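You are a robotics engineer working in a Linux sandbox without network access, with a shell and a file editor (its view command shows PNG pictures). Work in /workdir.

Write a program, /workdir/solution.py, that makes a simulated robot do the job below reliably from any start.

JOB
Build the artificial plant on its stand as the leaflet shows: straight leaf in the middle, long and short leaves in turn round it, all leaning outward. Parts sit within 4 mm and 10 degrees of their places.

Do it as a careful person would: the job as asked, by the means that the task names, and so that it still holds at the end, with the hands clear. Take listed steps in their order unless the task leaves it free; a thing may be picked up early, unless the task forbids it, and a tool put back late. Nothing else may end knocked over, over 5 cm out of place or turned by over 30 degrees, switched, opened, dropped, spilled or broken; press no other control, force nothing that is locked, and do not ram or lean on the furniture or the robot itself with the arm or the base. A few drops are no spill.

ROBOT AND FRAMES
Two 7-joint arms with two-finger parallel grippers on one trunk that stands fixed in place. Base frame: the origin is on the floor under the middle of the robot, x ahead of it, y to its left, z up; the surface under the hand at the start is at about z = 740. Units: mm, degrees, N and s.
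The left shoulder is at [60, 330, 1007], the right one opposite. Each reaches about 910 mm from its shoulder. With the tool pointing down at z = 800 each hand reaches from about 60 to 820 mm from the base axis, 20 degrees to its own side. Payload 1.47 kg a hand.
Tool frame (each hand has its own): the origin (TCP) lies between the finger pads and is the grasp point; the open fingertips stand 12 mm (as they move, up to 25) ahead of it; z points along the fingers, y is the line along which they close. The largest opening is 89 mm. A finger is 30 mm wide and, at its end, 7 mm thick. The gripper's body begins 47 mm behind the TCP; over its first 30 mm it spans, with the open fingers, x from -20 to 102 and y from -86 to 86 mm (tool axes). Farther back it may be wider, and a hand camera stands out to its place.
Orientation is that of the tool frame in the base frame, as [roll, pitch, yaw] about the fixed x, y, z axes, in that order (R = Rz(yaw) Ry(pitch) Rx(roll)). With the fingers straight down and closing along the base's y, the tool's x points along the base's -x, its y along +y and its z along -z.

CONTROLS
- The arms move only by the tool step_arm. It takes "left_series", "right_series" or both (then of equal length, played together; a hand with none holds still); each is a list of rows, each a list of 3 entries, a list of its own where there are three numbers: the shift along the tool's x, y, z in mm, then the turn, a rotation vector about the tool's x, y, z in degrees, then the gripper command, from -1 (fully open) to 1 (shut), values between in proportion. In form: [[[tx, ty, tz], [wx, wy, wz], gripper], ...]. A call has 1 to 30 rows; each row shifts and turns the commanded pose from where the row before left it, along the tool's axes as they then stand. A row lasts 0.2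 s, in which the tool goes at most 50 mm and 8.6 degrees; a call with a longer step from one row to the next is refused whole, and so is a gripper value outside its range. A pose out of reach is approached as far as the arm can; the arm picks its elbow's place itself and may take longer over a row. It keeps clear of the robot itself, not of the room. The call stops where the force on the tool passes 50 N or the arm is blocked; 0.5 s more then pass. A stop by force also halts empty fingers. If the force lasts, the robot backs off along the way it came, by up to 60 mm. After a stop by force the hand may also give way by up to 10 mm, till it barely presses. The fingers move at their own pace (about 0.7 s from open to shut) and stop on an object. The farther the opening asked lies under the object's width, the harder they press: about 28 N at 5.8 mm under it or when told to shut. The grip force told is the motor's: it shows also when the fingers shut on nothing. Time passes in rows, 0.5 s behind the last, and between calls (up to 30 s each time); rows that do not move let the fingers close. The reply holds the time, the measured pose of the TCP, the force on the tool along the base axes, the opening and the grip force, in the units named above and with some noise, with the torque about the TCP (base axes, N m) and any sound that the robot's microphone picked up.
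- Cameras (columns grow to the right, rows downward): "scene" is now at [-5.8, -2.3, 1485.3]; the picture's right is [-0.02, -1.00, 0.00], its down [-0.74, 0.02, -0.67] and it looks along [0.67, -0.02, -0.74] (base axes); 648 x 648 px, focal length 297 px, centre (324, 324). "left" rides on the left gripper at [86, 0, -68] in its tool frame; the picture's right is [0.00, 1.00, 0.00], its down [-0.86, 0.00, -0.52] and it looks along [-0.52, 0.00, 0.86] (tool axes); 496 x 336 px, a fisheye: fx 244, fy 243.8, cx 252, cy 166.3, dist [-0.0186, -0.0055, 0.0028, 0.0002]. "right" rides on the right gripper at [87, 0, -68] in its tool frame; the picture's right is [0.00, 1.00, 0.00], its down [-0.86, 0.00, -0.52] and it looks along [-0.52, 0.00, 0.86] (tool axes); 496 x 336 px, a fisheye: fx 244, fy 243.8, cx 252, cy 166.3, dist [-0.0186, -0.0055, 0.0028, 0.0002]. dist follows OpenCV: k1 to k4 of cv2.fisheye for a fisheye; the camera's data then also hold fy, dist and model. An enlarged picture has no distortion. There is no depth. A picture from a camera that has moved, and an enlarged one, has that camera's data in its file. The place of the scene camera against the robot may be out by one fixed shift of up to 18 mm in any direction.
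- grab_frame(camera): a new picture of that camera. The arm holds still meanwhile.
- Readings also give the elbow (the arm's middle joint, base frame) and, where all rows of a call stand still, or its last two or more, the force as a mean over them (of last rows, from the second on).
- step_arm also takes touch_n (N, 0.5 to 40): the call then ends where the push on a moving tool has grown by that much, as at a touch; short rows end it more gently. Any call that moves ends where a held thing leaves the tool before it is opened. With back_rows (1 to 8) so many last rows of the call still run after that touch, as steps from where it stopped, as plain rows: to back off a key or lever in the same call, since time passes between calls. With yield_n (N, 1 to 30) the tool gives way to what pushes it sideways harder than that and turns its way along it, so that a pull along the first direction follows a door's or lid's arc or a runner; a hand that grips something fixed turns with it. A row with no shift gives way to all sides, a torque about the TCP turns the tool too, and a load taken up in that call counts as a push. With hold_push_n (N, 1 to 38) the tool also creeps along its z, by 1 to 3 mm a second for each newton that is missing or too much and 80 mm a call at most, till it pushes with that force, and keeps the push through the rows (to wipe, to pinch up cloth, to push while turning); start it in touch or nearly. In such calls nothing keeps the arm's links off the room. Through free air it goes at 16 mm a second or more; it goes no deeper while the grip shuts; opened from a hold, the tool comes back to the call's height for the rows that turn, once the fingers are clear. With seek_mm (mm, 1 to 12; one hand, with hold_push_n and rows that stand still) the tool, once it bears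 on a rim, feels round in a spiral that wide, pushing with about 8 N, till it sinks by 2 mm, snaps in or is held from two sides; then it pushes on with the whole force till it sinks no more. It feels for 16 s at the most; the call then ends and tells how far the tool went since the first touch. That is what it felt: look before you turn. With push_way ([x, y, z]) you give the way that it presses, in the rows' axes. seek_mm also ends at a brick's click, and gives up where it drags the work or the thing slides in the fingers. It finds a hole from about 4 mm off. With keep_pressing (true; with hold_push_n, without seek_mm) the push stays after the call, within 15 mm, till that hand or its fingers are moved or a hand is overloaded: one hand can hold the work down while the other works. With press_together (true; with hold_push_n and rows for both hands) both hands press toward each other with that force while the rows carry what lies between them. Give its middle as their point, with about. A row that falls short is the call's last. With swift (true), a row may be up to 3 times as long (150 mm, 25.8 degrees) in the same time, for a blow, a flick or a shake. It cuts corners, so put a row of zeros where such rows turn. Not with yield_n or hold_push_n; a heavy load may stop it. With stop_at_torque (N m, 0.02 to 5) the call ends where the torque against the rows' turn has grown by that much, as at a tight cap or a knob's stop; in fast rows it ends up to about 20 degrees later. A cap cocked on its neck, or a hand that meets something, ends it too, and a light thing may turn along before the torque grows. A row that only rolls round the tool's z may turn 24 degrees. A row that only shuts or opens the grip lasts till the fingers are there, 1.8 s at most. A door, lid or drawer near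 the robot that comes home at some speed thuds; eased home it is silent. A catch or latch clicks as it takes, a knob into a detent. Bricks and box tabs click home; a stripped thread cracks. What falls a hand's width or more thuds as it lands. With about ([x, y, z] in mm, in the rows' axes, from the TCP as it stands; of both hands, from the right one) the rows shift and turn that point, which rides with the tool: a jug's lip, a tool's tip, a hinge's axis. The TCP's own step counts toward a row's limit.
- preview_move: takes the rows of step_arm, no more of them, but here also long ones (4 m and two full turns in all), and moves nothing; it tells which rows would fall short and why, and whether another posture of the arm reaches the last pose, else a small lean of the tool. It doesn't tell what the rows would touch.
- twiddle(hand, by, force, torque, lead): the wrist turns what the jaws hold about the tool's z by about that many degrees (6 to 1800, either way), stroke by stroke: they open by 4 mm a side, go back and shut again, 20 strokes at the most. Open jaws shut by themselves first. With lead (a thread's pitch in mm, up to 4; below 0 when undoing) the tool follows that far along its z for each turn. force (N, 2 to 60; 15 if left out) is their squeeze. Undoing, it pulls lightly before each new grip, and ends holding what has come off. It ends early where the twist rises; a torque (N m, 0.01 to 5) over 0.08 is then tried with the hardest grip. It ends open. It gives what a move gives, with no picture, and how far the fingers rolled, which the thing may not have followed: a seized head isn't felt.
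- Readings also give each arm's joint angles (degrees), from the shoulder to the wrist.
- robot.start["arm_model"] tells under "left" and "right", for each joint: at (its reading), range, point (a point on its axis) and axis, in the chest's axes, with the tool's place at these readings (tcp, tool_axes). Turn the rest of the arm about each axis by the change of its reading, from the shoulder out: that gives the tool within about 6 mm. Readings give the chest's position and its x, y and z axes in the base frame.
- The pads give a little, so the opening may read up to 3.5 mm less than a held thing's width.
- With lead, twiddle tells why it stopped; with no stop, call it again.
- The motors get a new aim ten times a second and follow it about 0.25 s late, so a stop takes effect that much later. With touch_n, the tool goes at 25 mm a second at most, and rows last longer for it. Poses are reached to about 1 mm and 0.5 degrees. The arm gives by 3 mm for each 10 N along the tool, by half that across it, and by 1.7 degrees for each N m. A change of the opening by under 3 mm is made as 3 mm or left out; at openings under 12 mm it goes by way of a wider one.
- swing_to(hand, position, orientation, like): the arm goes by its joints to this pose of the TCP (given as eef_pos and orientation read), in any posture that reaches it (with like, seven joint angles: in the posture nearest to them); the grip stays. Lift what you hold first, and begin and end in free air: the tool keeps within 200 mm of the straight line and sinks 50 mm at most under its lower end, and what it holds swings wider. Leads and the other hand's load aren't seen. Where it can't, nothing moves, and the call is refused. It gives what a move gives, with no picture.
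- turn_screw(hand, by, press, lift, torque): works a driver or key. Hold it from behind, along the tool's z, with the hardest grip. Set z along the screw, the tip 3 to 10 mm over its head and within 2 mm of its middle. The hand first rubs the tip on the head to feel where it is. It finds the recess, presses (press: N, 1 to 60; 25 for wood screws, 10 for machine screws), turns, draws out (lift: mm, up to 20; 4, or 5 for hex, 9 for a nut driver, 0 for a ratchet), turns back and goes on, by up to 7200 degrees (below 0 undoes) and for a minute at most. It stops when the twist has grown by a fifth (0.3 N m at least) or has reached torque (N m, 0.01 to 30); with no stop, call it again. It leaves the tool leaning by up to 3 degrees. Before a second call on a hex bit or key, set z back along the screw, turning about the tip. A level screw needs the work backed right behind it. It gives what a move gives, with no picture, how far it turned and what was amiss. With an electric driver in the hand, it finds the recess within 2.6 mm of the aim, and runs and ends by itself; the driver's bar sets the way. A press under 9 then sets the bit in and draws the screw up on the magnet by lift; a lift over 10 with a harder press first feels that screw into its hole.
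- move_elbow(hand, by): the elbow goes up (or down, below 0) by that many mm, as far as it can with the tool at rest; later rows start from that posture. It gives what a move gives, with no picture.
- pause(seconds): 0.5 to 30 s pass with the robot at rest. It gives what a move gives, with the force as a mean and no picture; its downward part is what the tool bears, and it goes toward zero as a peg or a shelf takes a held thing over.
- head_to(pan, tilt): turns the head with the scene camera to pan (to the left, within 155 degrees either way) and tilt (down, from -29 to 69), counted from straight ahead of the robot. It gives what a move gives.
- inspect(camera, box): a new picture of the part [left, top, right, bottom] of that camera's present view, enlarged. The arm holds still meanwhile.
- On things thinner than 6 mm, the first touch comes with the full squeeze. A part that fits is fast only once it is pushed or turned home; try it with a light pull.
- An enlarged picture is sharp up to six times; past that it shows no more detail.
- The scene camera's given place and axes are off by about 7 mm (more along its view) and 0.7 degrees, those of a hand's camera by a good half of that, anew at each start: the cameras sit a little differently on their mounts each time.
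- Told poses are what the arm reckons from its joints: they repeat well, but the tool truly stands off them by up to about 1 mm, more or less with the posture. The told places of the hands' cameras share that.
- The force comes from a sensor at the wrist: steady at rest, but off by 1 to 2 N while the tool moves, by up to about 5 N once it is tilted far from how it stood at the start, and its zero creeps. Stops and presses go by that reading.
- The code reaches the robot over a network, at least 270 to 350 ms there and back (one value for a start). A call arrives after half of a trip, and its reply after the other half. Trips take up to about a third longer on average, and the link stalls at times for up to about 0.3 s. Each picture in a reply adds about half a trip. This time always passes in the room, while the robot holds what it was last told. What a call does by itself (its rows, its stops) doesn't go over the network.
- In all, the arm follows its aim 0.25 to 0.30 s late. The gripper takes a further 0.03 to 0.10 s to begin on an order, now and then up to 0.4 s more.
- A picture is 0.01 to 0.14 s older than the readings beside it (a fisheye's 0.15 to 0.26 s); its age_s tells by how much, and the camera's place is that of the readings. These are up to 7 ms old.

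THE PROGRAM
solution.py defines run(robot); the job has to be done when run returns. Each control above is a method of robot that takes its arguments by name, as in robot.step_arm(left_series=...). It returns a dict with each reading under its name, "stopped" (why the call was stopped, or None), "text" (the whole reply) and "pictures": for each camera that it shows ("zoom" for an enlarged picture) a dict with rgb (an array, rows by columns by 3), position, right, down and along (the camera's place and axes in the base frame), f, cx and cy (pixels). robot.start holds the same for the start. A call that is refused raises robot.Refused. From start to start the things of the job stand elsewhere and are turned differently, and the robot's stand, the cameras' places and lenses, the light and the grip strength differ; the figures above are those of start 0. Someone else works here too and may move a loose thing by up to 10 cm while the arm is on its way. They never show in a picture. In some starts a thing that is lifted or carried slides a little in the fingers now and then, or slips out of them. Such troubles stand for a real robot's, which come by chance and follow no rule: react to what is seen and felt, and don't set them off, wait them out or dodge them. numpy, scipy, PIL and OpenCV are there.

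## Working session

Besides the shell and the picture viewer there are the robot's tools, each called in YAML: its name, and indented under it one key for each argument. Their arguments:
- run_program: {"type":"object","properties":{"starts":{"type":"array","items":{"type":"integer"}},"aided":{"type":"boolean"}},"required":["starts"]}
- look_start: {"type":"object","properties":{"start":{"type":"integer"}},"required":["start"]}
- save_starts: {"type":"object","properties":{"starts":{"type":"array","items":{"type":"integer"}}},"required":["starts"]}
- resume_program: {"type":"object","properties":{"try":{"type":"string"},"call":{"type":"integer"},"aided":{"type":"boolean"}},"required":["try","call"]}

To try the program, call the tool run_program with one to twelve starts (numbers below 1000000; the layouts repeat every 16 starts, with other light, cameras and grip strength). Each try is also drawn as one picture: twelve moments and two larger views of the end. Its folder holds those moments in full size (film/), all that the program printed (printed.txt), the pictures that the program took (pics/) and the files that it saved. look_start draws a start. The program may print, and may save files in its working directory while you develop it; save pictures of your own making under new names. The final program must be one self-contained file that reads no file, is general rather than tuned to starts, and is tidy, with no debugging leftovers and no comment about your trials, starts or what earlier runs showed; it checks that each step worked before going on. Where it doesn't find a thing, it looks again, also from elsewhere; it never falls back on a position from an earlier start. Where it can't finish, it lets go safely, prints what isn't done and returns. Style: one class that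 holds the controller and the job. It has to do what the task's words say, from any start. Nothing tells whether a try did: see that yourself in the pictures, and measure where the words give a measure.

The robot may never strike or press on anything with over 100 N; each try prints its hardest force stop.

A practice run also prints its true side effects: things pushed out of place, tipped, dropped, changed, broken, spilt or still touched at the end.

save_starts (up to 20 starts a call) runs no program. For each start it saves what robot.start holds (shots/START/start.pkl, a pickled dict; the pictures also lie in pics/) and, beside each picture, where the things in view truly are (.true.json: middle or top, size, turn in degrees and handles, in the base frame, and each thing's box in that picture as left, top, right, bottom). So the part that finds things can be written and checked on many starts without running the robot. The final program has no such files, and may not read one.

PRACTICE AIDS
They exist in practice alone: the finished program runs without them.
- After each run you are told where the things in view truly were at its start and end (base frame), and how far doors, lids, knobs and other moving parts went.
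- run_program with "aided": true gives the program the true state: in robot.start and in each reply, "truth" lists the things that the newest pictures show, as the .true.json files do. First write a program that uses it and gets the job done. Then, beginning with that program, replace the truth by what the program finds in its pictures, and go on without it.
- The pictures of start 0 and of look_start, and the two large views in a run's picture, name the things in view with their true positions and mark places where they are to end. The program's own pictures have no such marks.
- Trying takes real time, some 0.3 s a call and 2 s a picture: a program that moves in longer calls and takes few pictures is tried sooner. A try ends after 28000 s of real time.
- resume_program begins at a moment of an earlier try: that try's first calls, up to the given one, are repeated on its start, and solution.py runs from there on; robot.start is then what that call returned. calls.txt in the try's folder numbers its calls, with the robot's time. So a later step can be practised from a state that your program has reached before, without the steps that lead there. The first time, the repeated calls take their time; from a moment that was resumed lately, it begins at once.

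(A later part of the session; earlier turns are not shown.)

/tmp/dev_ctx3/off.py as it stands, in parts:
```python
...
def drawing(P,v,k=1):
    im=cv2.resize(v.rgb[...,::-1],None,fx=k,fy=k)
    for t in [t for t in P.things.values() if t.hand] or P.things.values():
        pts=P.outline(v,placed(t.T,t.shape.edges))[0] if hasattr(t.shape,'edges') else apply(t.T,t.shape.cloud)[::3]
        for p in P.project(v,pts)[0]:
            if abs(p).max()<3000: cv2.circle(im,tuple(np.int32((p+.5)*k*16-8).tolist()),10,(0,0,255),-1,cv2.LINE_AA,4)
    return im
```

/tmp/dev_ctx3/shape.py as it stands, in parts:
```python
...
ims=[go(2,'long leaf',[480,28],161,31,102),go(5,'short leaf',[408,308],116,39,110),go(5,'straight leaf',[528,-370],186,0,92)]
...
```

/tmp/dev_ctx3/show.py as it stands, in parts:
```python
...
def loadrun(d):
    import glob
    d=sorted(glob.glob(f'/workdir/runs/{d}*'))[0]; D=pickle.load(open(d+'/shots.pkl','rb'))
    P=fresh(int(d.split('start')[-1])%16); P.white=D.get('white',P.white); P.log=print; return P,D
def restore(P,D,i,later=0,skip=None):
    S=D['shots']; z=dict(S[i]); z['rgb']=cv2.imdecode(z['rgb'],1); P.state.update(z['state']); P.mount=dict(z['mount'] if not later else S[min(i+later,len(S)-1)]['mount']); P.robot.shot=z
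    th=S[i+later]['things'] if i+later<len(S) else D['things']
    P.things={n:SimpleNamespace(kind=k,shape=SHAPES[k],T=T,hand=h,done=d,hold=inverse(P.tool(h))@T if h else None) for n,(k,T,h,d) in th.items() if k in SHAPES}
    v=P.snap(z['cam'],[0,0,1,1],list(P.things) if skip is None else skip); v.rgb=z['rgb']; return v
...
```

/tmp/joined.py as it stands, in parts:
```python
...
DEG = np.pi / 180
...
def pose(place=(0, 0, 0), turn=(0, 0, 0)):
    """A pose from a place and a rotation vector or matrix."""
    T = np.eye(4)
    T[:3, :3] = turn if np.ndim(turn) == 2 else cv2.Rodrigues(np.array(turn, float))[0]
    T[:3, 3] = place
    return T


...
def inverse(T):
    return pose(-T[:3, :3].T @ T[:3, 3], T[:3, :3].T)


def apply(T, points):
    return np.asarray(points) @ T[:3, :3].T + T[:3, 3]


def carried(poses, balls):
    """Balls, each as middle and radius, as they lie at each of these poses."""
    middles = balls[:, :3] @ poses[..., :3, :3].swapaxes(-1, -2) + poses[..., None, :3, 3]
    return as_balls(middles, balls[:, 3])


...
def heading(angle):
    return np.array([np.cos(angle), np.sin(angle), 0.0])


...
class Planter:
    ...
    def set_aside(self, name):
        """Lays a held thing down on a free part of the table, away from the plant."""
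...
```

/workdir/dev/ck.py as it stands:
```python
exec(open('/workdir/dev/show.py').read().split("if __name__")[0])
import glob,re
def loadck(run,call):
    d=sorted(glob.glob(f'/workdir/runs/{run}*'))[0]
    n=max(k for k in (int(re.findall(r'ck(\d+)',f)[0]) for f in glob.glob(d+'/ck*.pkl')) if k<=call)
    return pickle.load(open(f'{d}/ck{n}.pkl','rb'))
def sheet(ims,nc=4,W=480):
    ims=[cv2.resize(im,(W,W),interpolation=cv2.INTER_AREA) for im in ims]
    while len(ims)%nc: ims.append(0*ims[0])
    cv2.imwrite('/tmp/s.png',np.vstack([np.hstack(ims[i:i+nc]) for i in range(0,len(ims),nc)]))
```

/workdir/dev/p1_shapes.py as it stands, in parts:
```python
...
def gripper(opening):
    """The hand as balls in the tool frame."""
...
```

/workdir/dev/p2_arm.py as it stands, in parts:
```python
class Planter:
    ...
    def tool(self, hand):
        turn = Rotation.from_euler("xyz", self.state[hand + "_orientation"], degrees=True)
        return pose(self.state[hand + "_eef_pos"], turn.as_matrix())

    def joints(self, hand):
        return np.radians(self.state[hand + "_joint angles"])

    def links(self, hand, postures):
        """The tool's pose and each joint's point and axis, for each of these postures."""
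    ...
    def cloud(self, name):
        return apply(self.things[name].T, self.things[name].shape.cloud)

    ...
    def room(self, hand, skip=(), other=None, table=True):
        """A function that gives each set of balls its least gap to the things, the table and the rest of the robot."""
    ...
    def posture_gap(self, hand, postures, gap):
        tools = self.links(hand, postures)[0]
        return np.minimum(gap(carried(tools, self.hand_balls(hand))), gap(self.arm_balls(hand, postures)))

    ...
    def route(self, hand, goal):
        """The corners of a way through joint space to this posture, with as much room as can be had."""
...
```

View /workdir/runs/018_start27/film.png

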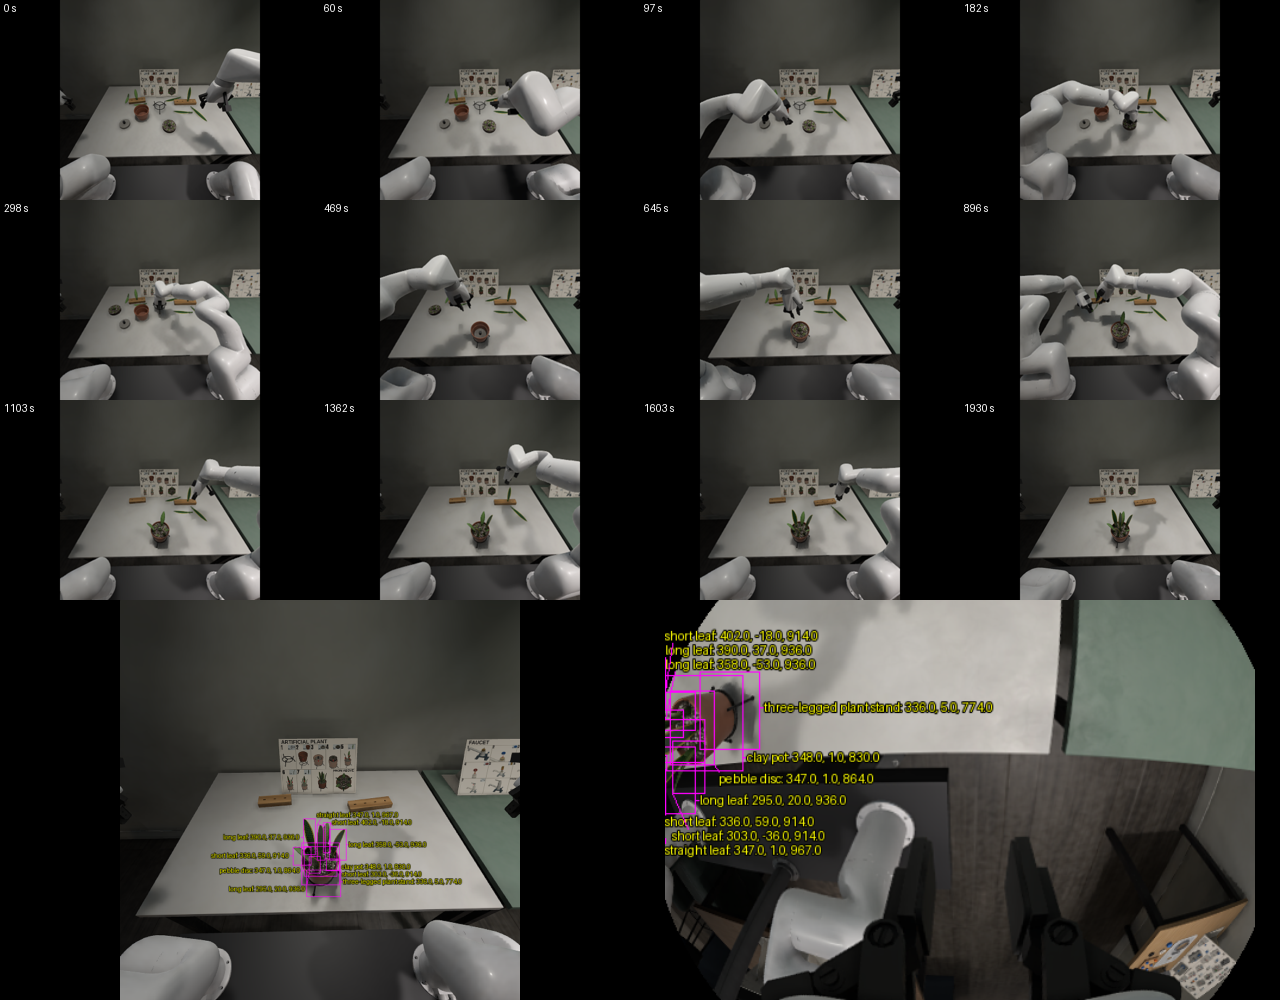

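```bash
cd /workdir; cat > dev/seg <<'F'
#!/bin/bash
# seg run from to
/workdir/dev/lg $1 all | awk -v a=$2 -v b=$3 '{ if (match($0,/^ ?#[0-9]+/)) { n=substr($0,RSTART,RLENGTH); gsub(/[ #]/,"",n); n+=0 } if (n>=a && n<=b) print }' | cut -c1-${4:-170}
F
chmod +x dev/seg; echo 20; dev/seg 018_start20 484 495;  echo 27; dev/seg 018_start27 69 84; dev/seg 018_start27 199 210; dev/seg 018_start27 625 630;  dev/seg 018_start27 673 679; dev/seg 018_start27 725 729
```

```text
20
 #484 shot 129 right
refit long leaf 1 1 0.64 [-0.3 0.6 0. ] 0.01
 #485 step r 1 [ 798.7 -199.8 806.3] [ 21 58 -19 63 20 45 -106] w 28.5 F [0. 0. 0.2] off 0.85 0.34 
 #486 step r 15 T [ 808.2 -199.7 772.5] [ 20 64 -18 58 19 44 -105] w 28.5 F [-0.1 -0.1 0.2] off 0.92 0.34 
 #487 step r 1 [ 808.7 -199.3 774. ] [ 20 64 -18 58 19 44 -105] w 14.8 F [0.3 0.1 2.4] 
 #488 step r 4 [ 808.7 -199.7 817. ] [ 20 60 -18 58 18 48 -104] w 1.1 F [-0.2 -0.1 0. ] off 0.50 0.34 
== set_aside [long leaf 1] @ 488
 #489 step r 4 [ 771.4 -164.2 909.1] [ 30 50 -26 61 11 59 -99] w 1.1 F [0. 0.1 0.7] off 0.69 0.14 
 #490 step r 10 [ 593.3 -110.1 831.8] [ 41 45 -22 76 4 78 -106] w 0.7 F [-0.1 -0.4 0.4] off 0.22 0.36 
TROUBLE the long leaf 1 was not brought to its place @ 490
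 #491 step l 1 [ 330. 499.8 1149.9] [-31 -28 -1 113 -1 95 -32] w 28.1 F [-0.1 -0.2 -0.4] off 0.00 0.00 
 #492 step r 1 [ 593.3 -110.1 831.8] [ 41 45 -22 76 4 78 -106] w 16.6 F [-0.1 -0.2 0.5] 
 #493 step r 4 [602.3 -94.8 879.2] [ 40 46 -21 67 3 86 -105] w 16.6 F [-0.3 -0.2 0.1] off 0.88 0.10 
 #494 step r 26 [ 328.9 -500.5 1148.6] [ 14 -35 -30 113 -17 98 -13] w 16.6 F [ 0.1 -0.3 0. ] off 1.85 0.42 
 #495 swin r 0 [ 329.8 -499.5 1149.5] [-31 -28 -1 113 0 95 -32] w 16.6 F [-0.1 -0.1 0.2] 
== survey [70] @ 495
27
 #69 shot 30 left
refit disc 1 0.86 [-1.7 0.5 0. ] 0.05
 #70 step l 1 [443.1 -78. 827.7] [ 18 31 33 105 -21 51 17] w 38.0 F [-0.4 -0.2 -0.3] off 0.44 0.12 
 #71 step l 14 T [443.1 -77.8 792.4] [ 19 34 31 106 -23 46 19] w 38.0 F [-0.1 -0.1 -0.3] off 0.71 0.12 
 #72 step l 1 [443.2 -77.7 792.7] [ 19 34 31 106 -23 46 19] w 19.2 F [-0.2 0. -0.2] 
 #73 step l 4 [443.3 -78. 838. ] [ 18 30 33 105 -20 52 16] w 19.2 F [-0.6 0.1 -1.4] off 0.52 0.12 
== set_aside [disc] @ 73
TROUBLE the disc was not brought to its place @ 73
 #74 step r 1 [ 329.8 -499.8 1150. ] [-31 -28 -1 113 0 95 -32] w 88.8 F [0.1 0.2 0.2] off 0.10 0.00 
 #75 step l 3 [442.8 -78.4 867.5] [ 17 27 34 103 -18 55 15] w 19.2 F [-0.8 -0.1 -1.6] off 0.41 0.10 
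== set_aside [disc] @ 75
 #76 step l 6 [564.6 73.4 920.4] [ 6 24 26 96 -13 65 12] w 19.2 F [-0.5 0. -1.9] off 0.51 0.03 
 #77 step l 10 [625. 339.2 916.1] [-17 22 19 98 -8 61 -9] w 19.2 F [-0.7 -0.3 -1.7] off 0.73 0.15 
 #78 step l 4 [632.5 444.2 838. ] [-23 30 14 98 -8 52 -12] w 19.2 F [-0.8 -0.7 -1.1] off 0.54 0.15 
 #79 step l 1 [631.4 445.4 837.9] [-23 30 14 99 -8 52 -12] w 19.2 F [-0.7 -0.1 -1.5] off 1.19 0.06 
 #80 step l 15 T [631.8 445.1 800. ] [-22 34 13 100 -9 48 -11] w 19.2 F [-0.4 -0.2 -1.3] off 0.99 0.11 
 #81 step l 13 T [632.3 444.9 793.1] [-22 35 12 100 -10 47 -11] w 19.2 F [-0.2 0.1 0.1] stopped in row 11 (left hand): the force on the tool changed by as much as was ask
above 0.40
 #82 step l 1 [631. 445. 793.] [-22 34 12 100 -10 47 -11] w 34.8 F [-0.7 0. -0.3] 
 #83 step l 5 [630.9 444.9 852.9] [-23 29 13 98 -8 54 -12] w 34.8 F [-0.6 -0.2 -0.1] off 0.25 0.10 
 #84 step l 20 [ 329.8 499.9 1150.7] [-35 -28 2 113 1 95 -33] w 34.8 F [-0.7 0. -0.4] off 0.73 0.14 
== survey [70] @ 84
 #199 step l 18 [618.6 479.1 953.4] [ -8 22 -11 91 12 68 90] w 35.6 F [-0.8 0.1 0. ] off 1.58 0.17 
 #200 shot 70 left
 #201 step l 18 [617.4 341.1 937.8] [ 11 15 -1 107 -38 59 41] w 35.6 F [-0.5 -0.1 -0.6] off 1.22 0.41 
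 #202 shot 71 left
refit disc 2 0.63 [0.7 1.8 0. ] 0.07
grasp disc left 0.20 38 [ 0. -0. -1.] [-11.3 28.3 0. 98.1 0. 53.7 -2.8]
 #203 step l 1 [617.4 341.8 937.8] [ 11 15 -1 107 -38 59 41] w 38.4 F [-0.6 -0.1 -0.6] 
 #204 step l 8 [631.5 443.2 852.9] [-14 28 3 98 -2 54 -1] w 38.4 F [-0.6 0. 0.1] off 1.12 0.11 
 #205 shot 72 left
refit disc 1 0.85 [-0.2 -0.2 0. ] 0.05
 #206 step l 1 [631. 443.4 828.9] [-14 30 3 99 -2 50 -1] w 38.4 F [-0.6 -0.1 -0.5] off 1.22 0.10 
 #207 step l 15 T [631.7 444.6 792.5] [-14 34 3 100 -2 46 -1] w 38.4 F [-0.5 -0.3 0. ] off 0.76 0.10 
 #208 step l 1 [631.7 444.3 792.5] [-14 34 3 100 -2 46 -1] w 0.0 F [-0.6 -0.3 0. ] 
TROUBLE the fingers missed the disc @ 208
 #209 step l 1 [631.7 444.3 792.5] [-14 34 3 100 -2 46 -1] w 16.0 F [-0.6 -0.3 0. ] 
 #210 step l 4 [632. 444.2 841.8] [-14 29 3 98 -2 52 -2] w 16.0 F [-0.8 0. -0.2] off 0.76 0.00 
 #625 shot 192 right
refit straight leaf 1 1 0.58 [ 0.1 -0.2 0. ] 0.03
 #626 step r 1 [ 648.7 -320.7 803.9] [ 20 38 -19 94 1 53 -27] w 30.0 F [-0.6 0.2 0.5] off 1.09 0.26 
 #627 step r 14 T [ 647.3 -327.7 770. ] [ 18 41 -18 95 1 49 -27] w 30.0 F [-0.3 0.3 0.3] off 0.85 0.26 
 #628 step r 1 [ 647.3 -327.7 770.4] [ 18 41 -18 95 1 49 -27] w 14.8 F [-0.5 0.1 0.9] 
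 #629 step r 4 [ 646.8 -327. 815.7] [ 19 36 -18 94 0 54 -27] w 0.0 F [0.1 0.3 0.5] stopped in row 4 (right hand): the held thing left the tool; the commanded pose is now 
TROUBLE the straight leaf 1 slipped out @ 629
 #630 step l 1 [ 329.6 499.7 1148. ] [ -5 -30 -18 114 -9 96 -21] w 28.0 F [-0.1 -0.1 0.1] off 0.91 0.00 
 #673 step r 1 [ 667. -340.4 805.5] [ 8 47 -15 75 15 71 -40] w 28.8 F [-0.5 0.2 0.3] off 0.50 0.35 
 #674 step r 15 T [ 660.4 -337.1 771.9] [ 8 49 -14 78 16 67 -40] w 28.8 F [-0.2 -0.1 0.7] off 1.29 0.25 
 #675 step r 1 [ 660.6 -337.3 771.9] [ 8 49 -14 77 16 67 -40] w 14.4 F [-0.6 0. 2.2] 
 #676 step r 4 [ 660. -338. 815.8] [ 8 45 -14 76 14 72 -40] w 14.4 F [-0.5 -0.1 0.1] off 0.37 0.25 
== hand_over [straight leaf 1] @ 676
 #677 step l 1 [ 330. 500.2 1149.9] [-31 -28 -1 113 0 95 -32] w 24.8 F [-0.1 0. 0.4] 
meeting 1.82 [ 664.5 -111.2 887.5] [-0.2 -1. -0.1] [-0. 0.3 -1. ] [-0.1 25.6 0. 96.2 19.6 61.4 92.1] [ 18. 67.1 0. 55.3 88. 81.4 -26.7]
 #678 step r 6 [ 651.7 -357.5 882.5] [ 12 38 -23 79 19 76 -8] w 0.0 F [-0.3 0.3 0.4] stopped in row 6 (right hand): the held thing left the tool; the commanded pose is no
TROUBLE the straight leaf 1 was not brought to the other hand @ 678
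 #679 step l 1 [ 330. 500.4 1149.9] [-31 -28 -1 113 0 95 -32] w 24.8 F [-0.1 -0.3 0.8] off 0.24 0.40 
 #725 step r 1 [ 682.1 -352.8 805.5] [ 5 48 -14 74 17 69 -13] w 28.8 F [-0.3 0.1 0.2] off 0.65 0.11 
 #726 step r 15 T [ 677.6 -348.6 771.1] [ 5 49 -13 77 18 64 -13] w 28.8 F [-0.5 0. 0.6] off 0.73 0.11 
 #727 step r 1 [ 677.6 -348.7 771.4] [ 5 49 -13 77 18 64 -13] w 14.8 F [-0.4 0.2 0.7] 
 #728 step r 4 [ 677.5 -348.5 816.3] [ 5 46 -13 76 17 69 -12] w 0.0 F [-0.4 0. 0.4] stopped in row 4 (right hand): the held thing left the tool; the commanded pose is now
TROUBLE the straight leaf 1 slipped out @ 728
 #729 step l 1 [ 329.5 500.3 1149.9] [-31 -28 -1 113 0 95 -32] w 24.8 F [-0.2 -0.3 0.4] off 0.00 0.00 
```

```bash
cd /workdir; dev/seg 018_start29 79 128 150 | grep -v "shot\|swin"; echo ...;  dev/seg 018_start29 173 178 150; echo ...; dev/seg 018_start29 243 248 150; echo ...; dev/seg 018_start29 372 377 150; echo ...; dev/seg 018_start29 479 487 190
```

```text
 #79 step l 5 [596. 308.8 853. ] [-11 21 14 110 -7 50 40] w 36.4 F [-0.1 0.4 -0.6] off 0.63 0.00 
== advance [stand] @ 79
 #80 step l 21 [ 329.1 500.8 1149.5] [-27 -28 -4 113 -2 95 -30] w 36.4 F [-0.2 0.1 -0.6] off 1.30 0.37 
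 #81 step r 22 [ 653.9 -109.4 965.8] [21 24 -4 90 13 56 46] w 88.8 F [-0.1 -0.2 -0.3] off 1.16 0.17 
 #83 step r 10 [591. 49.3 910.8] [ 57 43 -13 72 -33 73 71] w 88.8 F [-0.6 -0.5 -0.3] off 2.12 0.32 
leaf 0.54 0 2759 1949 [663. -46. 753.] [0.1 1. 0. ] 2 long 0.70
grasp long leaf 2 left 1.28 29.00 [-0. -0.2 -1. ] [ 23.6 48.5 0. 69. 9.8 60.5 -77.4]
 #85 step r 30 [ 357. -496.6 1144.4] [ 14 -29 -29 110 -15 96 -12] w 88.8 F [-0.1 -0.2 -0.6] 
 #86 step r 1 [ 330.8 -499.2 1150.3] [ 13 -34 -29 112 -16 98 -14] w 88.8 F [-0.1 -0.3 -0.5] off 1.17 0.25 
 #88 step l 1 [ 329.8 500.6 1149.8] [-27 -28 -4 113 -2 95 -30] w 29.2 F [-0.5 0.1 -0.3] 
 #89 step l 22 [718.6 155.3 955.8] [ 2 38 15 70 0 64 -69] w 29.2 F [-0.4 -0.5 -0.1] off 1.11 0.38 
 #90 step l 8 [671.1 29.5 830.8] [ 13 50 17 68 -5 61 -70] w 29.2 F [-0.4 -0.3 -0.2] off 0.46 0.22 
refit long leaf 2 1 0.63 [-0.7 -0.1 0. ] 0.07
 #92 step l 1 [669.9 26.8 806.1] [ 13 52 17 70 -5 58 -70] w 29.2 F [-0.4 -0.2 -0.4] off 0.90 0.13 
 #93 step l 14 T [669.7 21.2 771.8] [ 14 55 16 70 -6 54 -70] w 29.2 F [-0.4 -0.3 -0.2] off 0.87 0.08 
 #94 step l 1 [669.6 21.3 772. ] [ 14 55 16 70 -6 54 -70] w 15.2 F [-0.5 -0.3 -0.2] 
 #95 step l 4 [668.9 21.2 815.8] [ 14 51 17 69 -5 59 -69] w 15.2 F [-0.5 -0.1 -0.7] off 1.16 0.13 
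== set_aside [long leaf 2] @ 95
 #96 step l 6 [594.7 26.6 969.6] [ 0 24 26 93 19 57 -59] w 15.2 F [-0.5 -0.4 -0.5] off 0.63 0.27 
 #97 step l 10 [574.1 193. 824.8] [ -5 31 15 100 14 62 -52] w 15.2 F [-0.6 -0.5 -0.5] off 0.54 0.23 
 #98 step l 1 [574. 193. 824.6] [ -5 31 15 100 14 62 -52] w 15.2 F [-0.4 -0.1 -0.7] off 0.48 0.15 
 #99 step l 15 T [574. 192.6 810. ] [ -5 32 15 101 13 60 -52] w 15.2 F [-0.5 -0.1 -1. ] stopped in row 8 (left hand): the force on the tool changed by
above 30.60
 #100 step l 1 [574.2 192.8 810.9] [ -5 32 15 101 13 60 -52] w 30.8 F [-0.4 -0.2 -0.5] 
 #101 step l 5 [589.3 210.9 868. ] [ -7 30 14 94 13 69 -51] w 30.8 F [-0.5 0. -0.7] off 1.84 0.00 
== advance [stand] @ 101
 #102 step l 5 [610.1 240.7 944. ] [-20 20 19 102 34 65 -73] w 30.8 F [ 0. -0.8 -0.4] off 0.88 0.33 
 #104 step l 8 [604.5 113.7 975.7] [ 10 23 17 87 -10 71 -36] w 30.8 F [-0.5 0.3 -0.3] off 0.84 0.23 
leaf 0.54 0 3541 2031 [571. 161. 768.] [-0.6 0.7 -0.3] 2 long 0.61
== push [long leaf 2] @ 105
push long leaf 2 [562.7 214.6 764.3] [ -45.8 -153.3 -0. ] [ 0. -0. -1.] [ -4.1 -117.6 0. ] [ 12.9 21.2 0. 117.3 0. 41.5 -5.4]
 #106 step l 1 [604.7 112.8 976.6] [ 10 23 17 86 -10 72 -36] w 0.0 F [-0.4 0.2 -0.4] 
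 #107 step l 8 [562.1 214.8 810.1] [ 6 21 8 117 -4 42 -3] w 0.0 F [-0.2 -0.1 -0.6] off 1.05 0.07 
 #108 step l 1 [562. 214.8 809.7] [ 6 21 8 117 -4 42 -3] w 0.0 F [-0.5 0. -0.2] off 0.86 0.20 
 #109 step l 4 [563.2 214.2 779.5] [ 6 25 7 118 -5 38 -2] w 0.0 F [-0.3 0.2 0. ] off 0.68 0.39 
 #110 step l 20 T [563.2 214.6 764.7] [ 6 27 7 118 -5 36 -2] w 0.0 F [-0.7 0.1 0.1] stopped in row 15 (left hand): the force on the tool changed by as
 #111 step l 30 [539.2 129.4 764.8] [ 15 27 8 117 -6 36 9] w 0.0 F [1.1 4.4 4.8] 
 #112 step l 24 [517.7 58.9 765. ] [ 22 29 9 114 -7 38 18] w 0.0 F [-0.5 2.5 3.4] off 2.53 0.15 
 #113 step l 4 [517. 59.5 808. ] [ 21 24 10 113 -6 43 17] w 0.0 F [-0.5 -0.1 -0.4] off 2.20 0.14 
 #114 step l 1 [517.1 59.5 808.1] [ 21 24 10 113 -6 43 17] w 40.0 F [-0.4 -0.2 -0.3] 
== advance [stand] @ 114
 #115 step l 4 [536.1 39.8 889.8] [ 23 20 9 105 -4 53 26] w 40.0 F [-0.4 -0.3 -0.8] off 0.88 0.21 
 #116 step l 11 [517.6 64.6 965.2] [27 16 1 96 4 73 88] w 40.0 F [-0.8 0.3 -0.5] off 1.02 0.31 
 #118 step l 16 [457.9 -26.3 961.5] [ 40 18 12 97 -26 75 45] w 40.0 F [-0.5 0.6 -0.3] off 0.72 0.23 
leaf 0.54 0 1473 1279 [462. 45. 751.] [-1. 0.3 0. ] 2 long 0.60
grasp long leaf 2 right 1.10 29.00 [ 0.1 -0. -1. ] [ 52.8 16.5 0. 121.4 -11.9 38.9 78. ]
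 #120 step l 26 [ 330.8 500.2 1148.7] [ 4 -32 -24 113 -12 97 -18] w 40.0 F [-0.3 0. -0.8] off 1.54 0.36 
 #121 step r 1 [ 330.3 -499.7 1150.1] [-31 -28 -1 113 0 95 -32] w 28.4 F [-0.2 -0.6 -0.2] 
 #122 step r 30 [440.1 4.2 867.9] [ 3 16 42 120 -25 48 76] w 28.4 F [-0.5 -0.5 -0.1] 
 #123 step r 4 [384.4 65.2 830.1] [ 14 22 41 120 -32 44 92] w 28.4 F [-0.7 -0.6 -0.4] off 0.83 0.10 
refit long leaf 2 1 0.64 [0.4 2.5 0. ] 0.01
 #126 step r 1 [389.3 67.8 805.1] [ 52 20 0 121 -13 36 79] w 28.4 F [-0.3 -0.5 -0.4] off 0.53 0.16 
 #127 step r 14 T [389.5 68.2 803.6] [ 52 20 0 121 -13 35 79] w 28.4 F [-0.6 -1. 0. ] stopped in row 3 (right hand): the force on the tool changed by 
TROUBLE the fingers met something on their way to the long leaf 2 @ 127
 #128 step l 1 [ 332. 500.4 1149.4] [ 4 -32 -24 113 -12 97 -18] w 40.0 F [-0.7 0.1 -0.3] off 1.14 0.00 
...
 #173 step r 30 [526.7 -89.2 923.2] [ 17 38 1 72 20 100 -109] w 28.4 F [-0.2 -0.6 -0.1] 
 #174 step r 10 [458.1 50.3 805.5] [ 21 62 15 58 23 100 -135] w 28.4 F [-0.1 -1.1 0. ] off 1.22 0.13 
 #175 shot 61 right
refit long leaf 2 1 0.50 [2.5 0.8 0. ] 0.16
 #176 step r 1 [446.3 56.9 799.4] [ 21 58 15 67 23 93 -136] w 28.4 F [-0.3 -2.9 10.8] off 10.28 2.54 SHORT
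 #177 step r 18 T [446.3 56.1 798.3] [ 21 57 15 68 23 92 -136] w 28.4 F [-0.4 -1.3 0. ] stopped in row 1 (right hand): the force on the tool changed b
TROUBLE the fingers met something on their way to the long leaf 2 @ 177
 #178 step l 1 [ 329.9 499.7 1150.2] [-44 -29 8 113 4 95 -37] w 40.0 F [-0.4 0.1 -0.8] off 0.14 0.00 
...
 #243 step r 1 [ 331. -500.2 1150.4] [-23 -28 -6 113 -3 95 -29] w 23.6 F [ 0.1 -1.2 0.5] 
 #244 step r 26 [568.5 21. 849.9] [ 20 37 20 87 -14 59 16] w 23.6 F [-0.2 -1.3 -0.1] off 1.45 0.20 
 #245 shot 87 right
refit stand 1 0.28 [0.8 1. 0. ] 1.71
 #246 step r 1 [570.2 20.5 825.7] [ 18 39 21 88 -16 56 15] w 23.6 F [-0.1 -0.9 0.1] off 1.00 0.16 
 #247 step r 15 T [571.2 20.8 806.1] [ 19 41 20 88 -16 54 15] w 23.6 F [-0.5 -0.9 0.6] stopped in row 11 (right hand): the force on the tool changed b
TROUBLE the fingers met something on their way to the stand @ 247
 #248 step l 1 [ 330.4 500.5 1149.4] [-25 -28 -5 113 -2 95 -30] w 40.0 F [-0.5 0.2 -0.7] off 0.00 0.00 
...
 #372 shot 129 left
refit disc 1 0.84 [-1.3 0.3 0. ] 0.06
 #373 step l 1 [596. 308.4 828.9] [ 1 22 1 112 -1 46 6] w 38.4 F [-0.4 0.1 -0.1] off 1.03 0.15 
 #374 step l 15 T [595.5 308.7 792.4] [ 1 26 1 113 -1 41 6] w 38.4 F [-0.7 0.1 -0.6] off 0.62 0.26 
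 #375 step l 1 [595.6 308.6 792.3] [ 1 26 1 113 -1 41 6] w 19.2 F [-0.7 -0.3 -0.5] 
 #376 step l 4 [595.6 308.9 837.7] [ 1 21 1 112 -1 47 6] w 0.0 F [-0.8 -0.1 -0.6] stopped in row 4 (left hand): the held thing left the tool; the comm
TROUBLE the disc slipped out @ 376
 #377 step l 1 [595.5 308.9 837.4] [ 1 22 1 111 -1 47 6] w 16.0 F [-0.7 -0.1 -0.8] 
...
 #479 shot 169 right
refit short leaf 1 2 0.53 [-0.1 -0.3 -0.9] 1.48
 #480 step r 1 [641.6 49.1 958.8] [ 5 31 21 97 79 43 -30] w 26.0 F [-0.8 -1.9 -1.2] off 0.63 0.37 
 #481 step r 14 T [652.3 112.2 929.7] [ 11 41 22 87 78 38 -29] w 26.0 F [-0.8 -1.8 -1.2] off 0.39 0.26 
 #482 step r 1 [652.1 112.3 929.9] [ 11 41 22 87 78 38 -29] w 4.4 F [-1.2 -1.8 0.1] 
 #483 step l 1 [667.6 204.5 929.7] [-22 35 38 84 -2 64 -90] w 30.8 F [-1. -0.3 -0.5] 
 #484 step l 5 [668.2 227.4 996.6] [-24 33 38 76 -1 74 -90] w 30.8 F [-1.2 -0.6 -0.8] off 0.86 0.10 
== insert [short leaf 1] @ 484
 #485 step l 22 [ 330.2 500.5 1149.1] [-48 -29 11 113 5 95 -38] w 30.8 F [-1.2 0.1 -0.8] off 1.05 0.14 
 #486 step r 21 [552.6 164.7 960. ] [ 18 33 21 91 61 45 -22] w 0.0 F [-0.6 -1.6 -1.5] stopped in row 6 (right hand): the held thing left the tool; the commanded pose is now the measured one 
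TROUBLE the short leaf 1 was not brought to its place @ 486
 #487 step l 1 [ 330.3 500.1 1149.6] [-48 -29 11 113 5 95 -38] w 30.8 F [-1.1 -0.2 -0.7] off 0.10 0.00 
```

```bash
cd /workdir; cat dev/off.py; cat /tmp/plan.py | head -40
```

```text
import pickle,time,sys
src=''.join(open(f'/workdir/dev/{p}.py').read() for p in('p0_geo','p1_shapes','p2_arm','p3_eye'))
import os
if os.path.exists('/workdir/dev/p4_job.py'): src+=open('/workdir/dev/p4_job.py').read()
open('/tmp/joined.py','w').write(src); exec(compile(src,'/tmp/joined.py','exec'))
np.set_printoptions(suppress=True,precision=1,linewidth=160)
class Fake:
    def __init__(s,st): s.start=st
    def inspect(s,**k): return {'pictures':{'zoom':s.shot}}
def fresh(s,verbose=False):
    P=Planter(Fake(pickle.load(open(f'/workdir/shots/{s}/start.pkl','rb')))); P.log=print if verbose else lambda *a:None
    return P
def replay(P,z):
    for h,k in(('left','left'),('right','right_pose')):
        p,R=z[k]; P.state[h+'_eef_pos']=p; P.state[h+'_orientation']=Rotation.from_matrix(R).as_euler('xyz',degrees=True)
        P.state[h+'_joint angles']=np.degrees(P.rest[h])
    P.robot.shot=z; v=P.snap(z['cam'],[0,0,1,1]); v.rgb=z['rgb']; return v
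KN={'three-legged plant stand':'stand','clay pot':'pot','cement weight':'weight','pebble disc':'disc','long leaf':'long','short leaf':'short','straight leaf':'straight'}
def truth(s):
    import json,glob
    o={}
    for f in glob.glob(f'/workdir/shots/{s}/pics/*.true.json'):
        for t in json.load(open(f))['things']: o[t['name'],tuple(t['centre'])]=t
    if os.path.exists(f'/workdir/runs/008_start{s}/truth.pkl'):
        o={(t['name'],tuple(t['centre'])):t for t in pickle.load(open(f'/workdir/runs/008_start{s}/truth.pkl','rb'))}
    return list(o.values())
def mid(t):
    c=t.shape.cloud; return apply(t.T,(c.min(0)+c.max(0))/2)
def compare(P,tr):
    out=[]
    for t in tr:
        k=KN.get(t['name'])
        if not k: continue
        c=[(np.linalg.norm(mid(x)-t['centre']),n) for n,x in P.things.items() if x.kind==k]
        if not c or min(c)[0]>25: out.append(f"MISS {k} {t['centre']} tilt{t['tilt']}"); continue
        x=P.things[min(c)[1]]; dt=np.degrees(np.arccos(np.clip(x.T[2,2],-1,1)))-t['tilt']
        out.append(f"{k[:3]}:{min(c)[0]:.1f}"+(f"/{dt:.0f}" if k in BLADES else ''))
    return ' '.join(out)
def drawing(P,v,k=1):
    im=cv2.resize(v.rgb[...,::-1],None,fx=k,fy=k)
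    for t in [t for t in P.things.values() if t.hand] or P.things.values():
        pts=P.outline(v,placed(t.T,t.shape.edges))[0] if hasattr(t.shape,'edges') else apply(t.T,t.shape.cloud)[::3]
        for p in P.project(v,pts)[0]:
            if abs(p).max()<3000: cv2.circle(im,tuple(np.int32((p+.5)*k*16-8).tolist()),10,(0,0,255),-1,cv2.LINE_AA,4)
    return im
exec(open('/workdir/dev/off.py').read())
def topview(P,label,marks=(),k=.62):
    im=np.full((int(640*k),int(1300*k),3),255,np.uint8)
    px=lambda p:(int((650-p[1])*k),int((1040-p[0])*k))
    for h in SIDE.values():
        for r in(712,800): cv2.circle(im,px([60,330*h]),int(r*k),(200,200,200),1)
    for n,t in sorted(P.things.items(),key=lambda e:P.cloud(e[0])[:,2].mean()):
        c=P.cloud(n)
        for i,p in enumerate(c):
            col={'rack':(60,150,210),'pot':(60,60,200),'leaflet':(190,190,190)}.get(t.kind,(80,80,80))
            if t.kind in BLADES: col=(0,0,0) if t.shape.cloud[i,2]<22 and i<len(c)-330 else (255,0,255) if n in marks else (0,int(np.clip(140+(p[2]-740)*3,0,255)),0)
            cv2.circle(im,px(p),1,col,-1)
    cv2.putText(im,label,(3,16),0,.6,(0,0,0),2); return im
if __name__=='__main__' and sys.argv[0].endswith('plan.py'):
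  ims=[]
  for s in map(int,sys.argv[1].split(',')):
    P=fresh(s); P.things,P.inset=pickle.load(open(f'/tmp/things{s}.pkl','rb')); P.floor=TABLE
    ims.append(topview(P,str(s),[n for n,t in P.things.items() if t.kind in BLADES and not P.choose_grasp(n)]))
  cv2.imwrite('/tmp/s.png',np.vstack([np.hstack(ims[i:i+2]) for i in range(0,len(ims),2)]))
```

```bash
cd /workdir; export OMP_NUM_THREADS=1 OPENBLAS_NUM_THREADS=1; grep -n "shot" runs/018_start29/log.txt | awk '{print $2,$4}' | sed -n 30,125p | tr '\n' ' '; echo; dev/lg 018_start29 | grep "^stand\|refit stand\|^== survey"| cut -c1-140; python dev/show.py 018_start29 31,34,35,37,38,61,85,87 400 4
```

```text
#64 29 #68 30 #82 31 #84 32 #91 33 #103 34 #105 35 #117 36 #119 37 #125 38 #134 39 #135 40 #137 41 #138 42 #140 43 #141 44 #143 45 #144 46 #146 47 #147 48 #151 49 #152 50 #154 51 #155 52 #157 53 #158 54 #160 55 #161 56 #163 57 #164 58 #167 59 #169 60 #175 61 #183 62 #184 63 #186 64 #187 65 #190 66 #191 67 #193 68 #194 69 #196 70 #197 71 #201 72 #202 73 #204 74 #205 75 #207 76 #208 77 #210 78 #211 79 #213 80 #214 81 #218 82 #220 83 #225 84 #239 85 #241 86 #245 87 #252 88 #253 89 #255 90 #256 91 #258 92 #259 93 #261 94 #262 95 #264 96 #265 97 #268 98 #269 99 #271 100 #272 101 #274 102 #275 103 #277 104 #278 105 #280 106 #281 107 #284 108 #286 109 #291 110 #306 111 #308 112 #310 113 #312 114 #316 115 #324 116 #325 117 #333 118 #335 119 #338 120 #340 121 #344 122 #352 123 #353 124 
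== survey [0] @ 0
stand [0.45 0.09 0.11 0.14 0.13 0.06 0.15 0.07 0.10 0.05 0.08 0.04]
== survey [70] @ 132
stand [0.50 0.12 0.15 0.10 0.05 0.13 0.18 0.07 0.11 0.05 0.06 0.11]
== survey [70] @ 181
stand [0.42 0.10 0.16 0.14 0.17 0.07 0.13 0.11 0.18 0.04 0.07 0.17]
refit stand 2 0.23 [ -3.8 -14.8 0. ] 7.62
refit stand 1 0.28 [0.8 1. 0. ] 1.71
== survey [70] @ 250
stand [0.43 0.11 0.19 0.14 0.02 0.15 0.14 0.02 0.02 0.02 0.02 0.07]
refit stand 2 0.38 [-0.6 -0.8 0. ] 0.09
refit stand 1 0.40 [0.5 2. 0. ] 0.04
refit stand 2 0.31 [-1.3 -0.4 0. ] 0.40
refit stand 1 0.38 [-1.3 -1.8 0. ] 0.00
== survey [70] @ 380
== survey [70] @ 490
```

View /tmp/s.png

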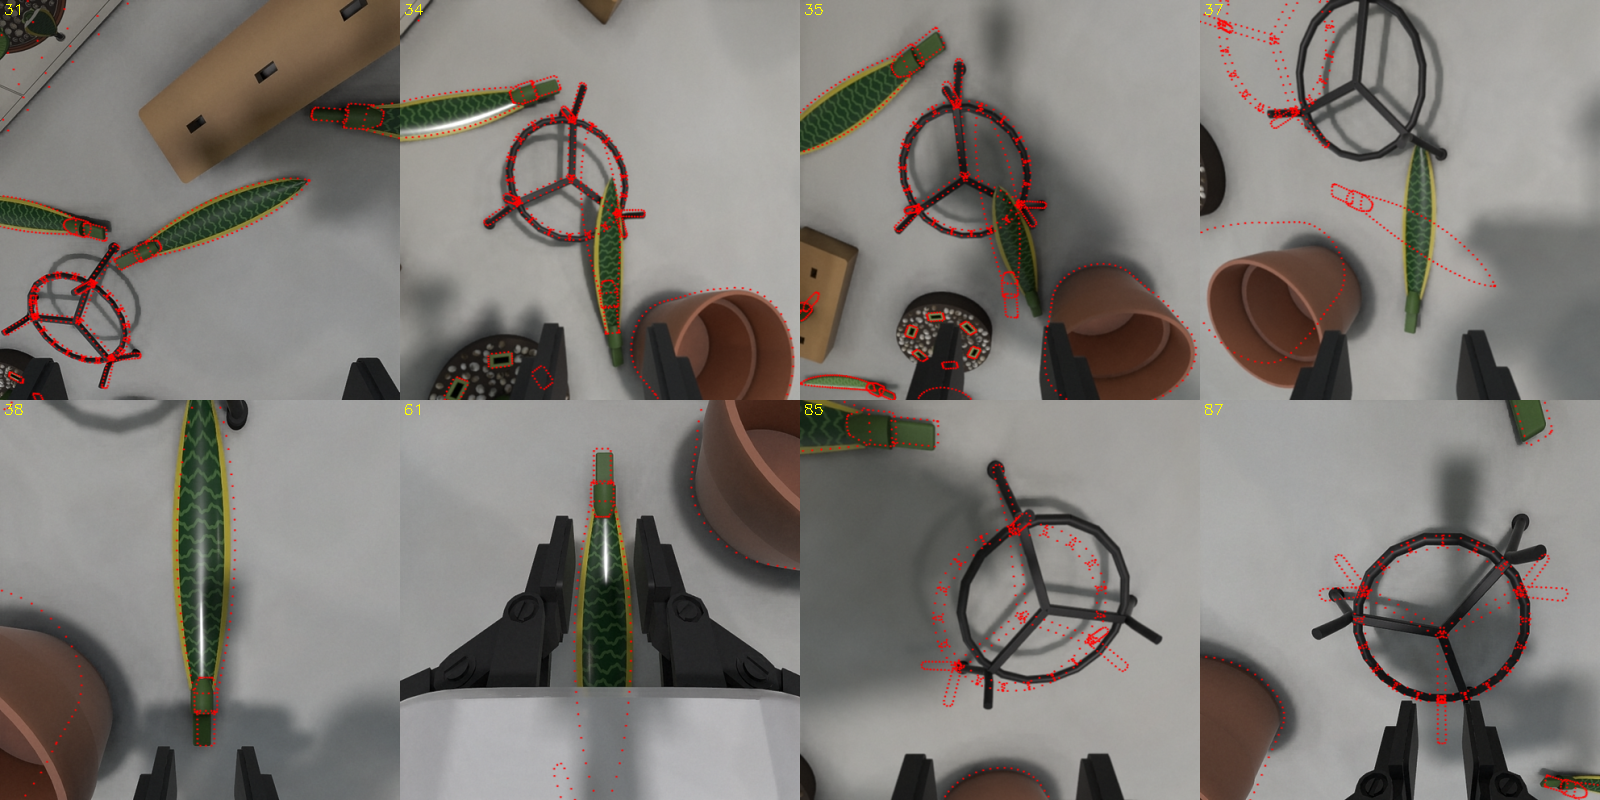

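```bash
cd /workdir; export OMP_NUM_THREADS=1 OPENBLAS_NUM_THREADS=1; cat > /tmp/a.py <<'F'
exec(open('/workdir/dev/ck.py').read())
def at(run,call,shot):
    P,D=loadrun(run); v=restore(P,D,shot); ck=loadck(run,call); th=P.things; P.__dict__.update({k:x for k,x in ck.items() if k!='n'})
    for n,t in th.items(): P.things[n]=t
    return P,D
P,D=at('018_start29',175,61)
T=P.tool('right'); print(T)
for back in (0,15,25,60):
  B=carried(T@pose(back*Z),gripper(29))
  for n in P.things:
    d=cKDTree(P.cloud(n)).query(B[:,:3])[0]-B[:,3]
    if d.min()<60: print(back,n,d.min().round(1),gripper(29)[d.argmin()],P.things[n].T[:3,3])
  print('table',(B[:,2]-B[:,3]).min()-740, gripper(29)[(B[:,2]-B[:,3]).argmin()])
print([ (n,t.T[:3,3]) for n,t in loadck('018_start29',220)['things'].items() if n in('pot','stand')])
print([ (n,t.T[:3,3]) for n,t in loadck('018_start29',290)['things'].items() if n in('pot','stand')])
# route failure
P,D=at('018_start27',73,30); ck=loadck('018_start27',73); P.things=ck['things']
P.state['left_joint angles']=[18,30,33,105,-20,52,16]; T=P.aim['left']; P.state['left_eef_pos']=T[:3,3]; P.state['left_orientation']=Rotation.from_matrix(T[:3,:3]).as_euler('xyz',degrees=True)
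P.state['right_joint angles']=np.degrees(P.rest['right'])
def trav(hand,posture,goal=None):
    gap=P.room(hand); print('goal',np.degrees(posture),P.links(hand,posture[None])[0][0][:3,3],P.posture_gap(hand,np.array([P.joints(hand),posture]),gap),[P.route(hand,posture) is not None for _ in range(3)]); return False
P.travel=trav
for _ in range(5):
  try: P.set_aside('disc')
  except Trouble as e: print(e)
F
python /tmp/a.py
```

```text
[[ -0.6   0.3  -0.8 458.1]
 [  0.2   1.    0.2  50.3]
 [  0.8  -0.   -0.6 805.5]
 [  0.    0.    0.    1. ]]
0 pot 30.7 [15.  21.5 25.   0. ] [428.6 171.6 740. ]
0 stand 25.1 [   0.  -21. -108.   39.] [598.1  47.8 740. ]
0 long leaf 2 33.0 [-15.  -14.5  25.    0. ] [396.8  64.4 753.1]
table 37.68349752564552 [-15.   21.5  25.    0. ]
15 pot 26.0 [ -1.   28.5 -19.   14. ] [428.6 171.6 740. ]
15 stand 19.3 [   0.  -21. -108.   39.] [598.1  47.8 740. ]
15 long leaf 2 23.6 [-15.  -14.5  25.    0. ] [396.8  64.4 753.1]
table 28.717898133538938 [-15.   21.5  25.    0. ]
25 pot 22.2 [ -1.   28.5 -19.   14. ] [428.6 171.6 740. ]
25 stand 17.1 [   0.  -21. -108.   39.] [598.1  47.8 740. ]
25 long leaf 2 17.0 [-15.  -14.5  25.    0. ] [396.8  64.4 753.1]
table 22.74083187213455 [-15.   21.5  25.    0. ]
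60 pot 5.2 [  0.   45.2 -63.5  22. ] [428.6 171.6 740. ]
60 stand 16.0 [   0.  -18. -145.   40.] [598.1  47.8 740. ]
60 long leaf 2 6.4 [ -5.8 -18.   21.5   3.5] [396.8  64.4 753.1]
table 1.8210999572191895 [-15.   21.5  25.    0. ]
[('pot', array([428.3, 171.3, 740. ])), ('stand', array([598.6,  48.3, 740. ]))]
[('pot', array([428.3, 171.7, 740. ])), ('stand', array([595.9,  32.8, 740. ]))]
goal [-13.2  26.6   0.  103.4   0.1  50.  -21.6] [611.2 459.5 837.7] [35.9 43. ] [False, False, False]
the disc was not brought to its place
goal [ -5.8  26.4   0.  103.8   0.1  49.7  64.8] [622.6 387.3 837.7] [35.9 43. ] [False, False, False]
the disc was not brought to its place
goal [-12.   26.7   0.  103.3   0.1  50.1 -21.5] [614.2 447.5 837.7] [35.9 43. ] [False, False, False]
the disc was not brought to its place
goal [-10.6  25.2   0.  105.6   0.1  49.2 -34.8] [608.3 432.4 837.7] [35.9 43. ] [False, True, False]
the disc was not brought to its place
goal [ -8.8  21.5   0.  111.3   0.1  47.2  11.5] [589.9 411.5 837.7] [35.9 43. ] [False, False, True]
the disc was not brought to its place
```

```bash
cd /workdir; export OMP_NUM_THREADS=1 OPENBLAS_NUM_THREADS=1; cat > /tmp/a.py <<'F'
exec(open('/workdir/dev/ck.py').read())
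def at(run,call,shot):
    P,D=loadrun(run); v=restore(P,D,shot); ck=loadck(run,call); th=P.things; P.__dict__.update({k:x for k,x in ck.items() if k!='n'})
    for n,t in th.items(): P.things[n]=t
    return P,D
P,D=at('018_start29',175,61)
T=P.tool('right'); T[:3,3]=[446.3,56.9,799.4]
print(apply(inverse(T),apply(P.things['stand'].T,[63.5*heading(k*120*DEG)+67*Z for k in range(3)])))
print(apply(inverse(T),[P.things['pot'].T[:3,3]+97*Z]))
pc=apply(inverse(T),P.cloud('pot')); print(pc[np.argsort(np.hypot(pc[:,0],pc[:,1]))[:3]])
v=restore(P,D,60); ims=[drawing(P,restore(P,D,i,1)) for i in (59,60,61)]
im=cv2.imread('/workdir/start0/pics/000_scene.png'); ims.append(im[180:480,330:630])
sheet(ims,4,400)
F
python /tmp/a.py; ls runs/018_start29/film | head -20;  dev/seg 018_start29 221 232 150
```

```text
[[-119.6   21.  -174.3]
 [ -66.7   91.1 -108.1]
 [ -59.1  -17.2  -90.8]]
[[ 62.1 104.1  13.4]]
[[16.6 47.  36.8]
 [18.2 46.4 25.5]
 [12.1 48.6 30.7]]
00_0s.png
01_55s.png
02_118s.png
03_216s.png
04_345s.png
05_544s.png
06_755s.png
07_982s.png
08_1228s.png
09_1529s.png
10_1887s.png
11_2322s.png
 #221 step l 20 [ 329.6 500.7 1148.7] [-29 -28 -2 114 -1 95 -31] w 40.0 F [-0.7 0. -0.6] off 1.53 0.28 
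 #222 step r 1 [ 330.6 -500. 1150.5] [-31 -28 -1 113 -1 95 -32] w 20.4 F [-0.5 -0.7 0. ] 
 #223 step r 30 [521.7 -46.8 888.2] [ 4 49 25 68 12 97 -113] w 20.4 F [-0.4 -1.5 0.3] 
 #224 step r 6 [459.9 51.8 808.2] [ 13 65 31 59 10 97 -128] w 20.4 F [ 0.2 -1.1 0.2] off 2.35 0.19 
 #225 shot 84 right
refit long leaf 3 1 0.47 [2.2 0.2 0. ] 0.10
 #226 step r 1 [442.3 55.4 792.3] [ 12 63 32 66 10 92 -129] w 20.4 F [-0.2 -1.3 0. ] off 1.17 0.13 
 #227 step r 15 T [414.7 62.4 770.6] [ 12 61 32 75 11 85 -129] w 20.4 F [-0.2 -1.5 0.6] off 0.73 0.13 
 #228 step r 1 [414.7 62.3 770.4] [ 12 61 32 75 11 85 -129] w 14.8 F [-0.4 -1.3 0.4] 
 #229 step r 4 [413.8 62. 815.4] [ 10 56 34 76 12 88 -127] w 14.8 F [-0.3 -0.7 -0.1] off 0.62 0.14 
== set_aside [long leaf 3] @ 229
 #230 step r 12 [ 452. -108.6 815.7] [ -2 42 19 93 20 89 -92] w 14.8 F [ 0.3 -1.2 -0.1] off 0.80 0.27 
 #231 step r 4 [ 510.1 -175.8 823.7] [-10 42 15 91 27 89 -85] w 14.8 F [-0.2 -1.4 -0.5] off 0.42 0.29 
 #232 step r 1 [ 510.2 -175.7 823.7] [-10 42 15 91 27 89 -85] w 14.8 F [ 0. -1.4 -0.3] off 0.26 0.21 
```

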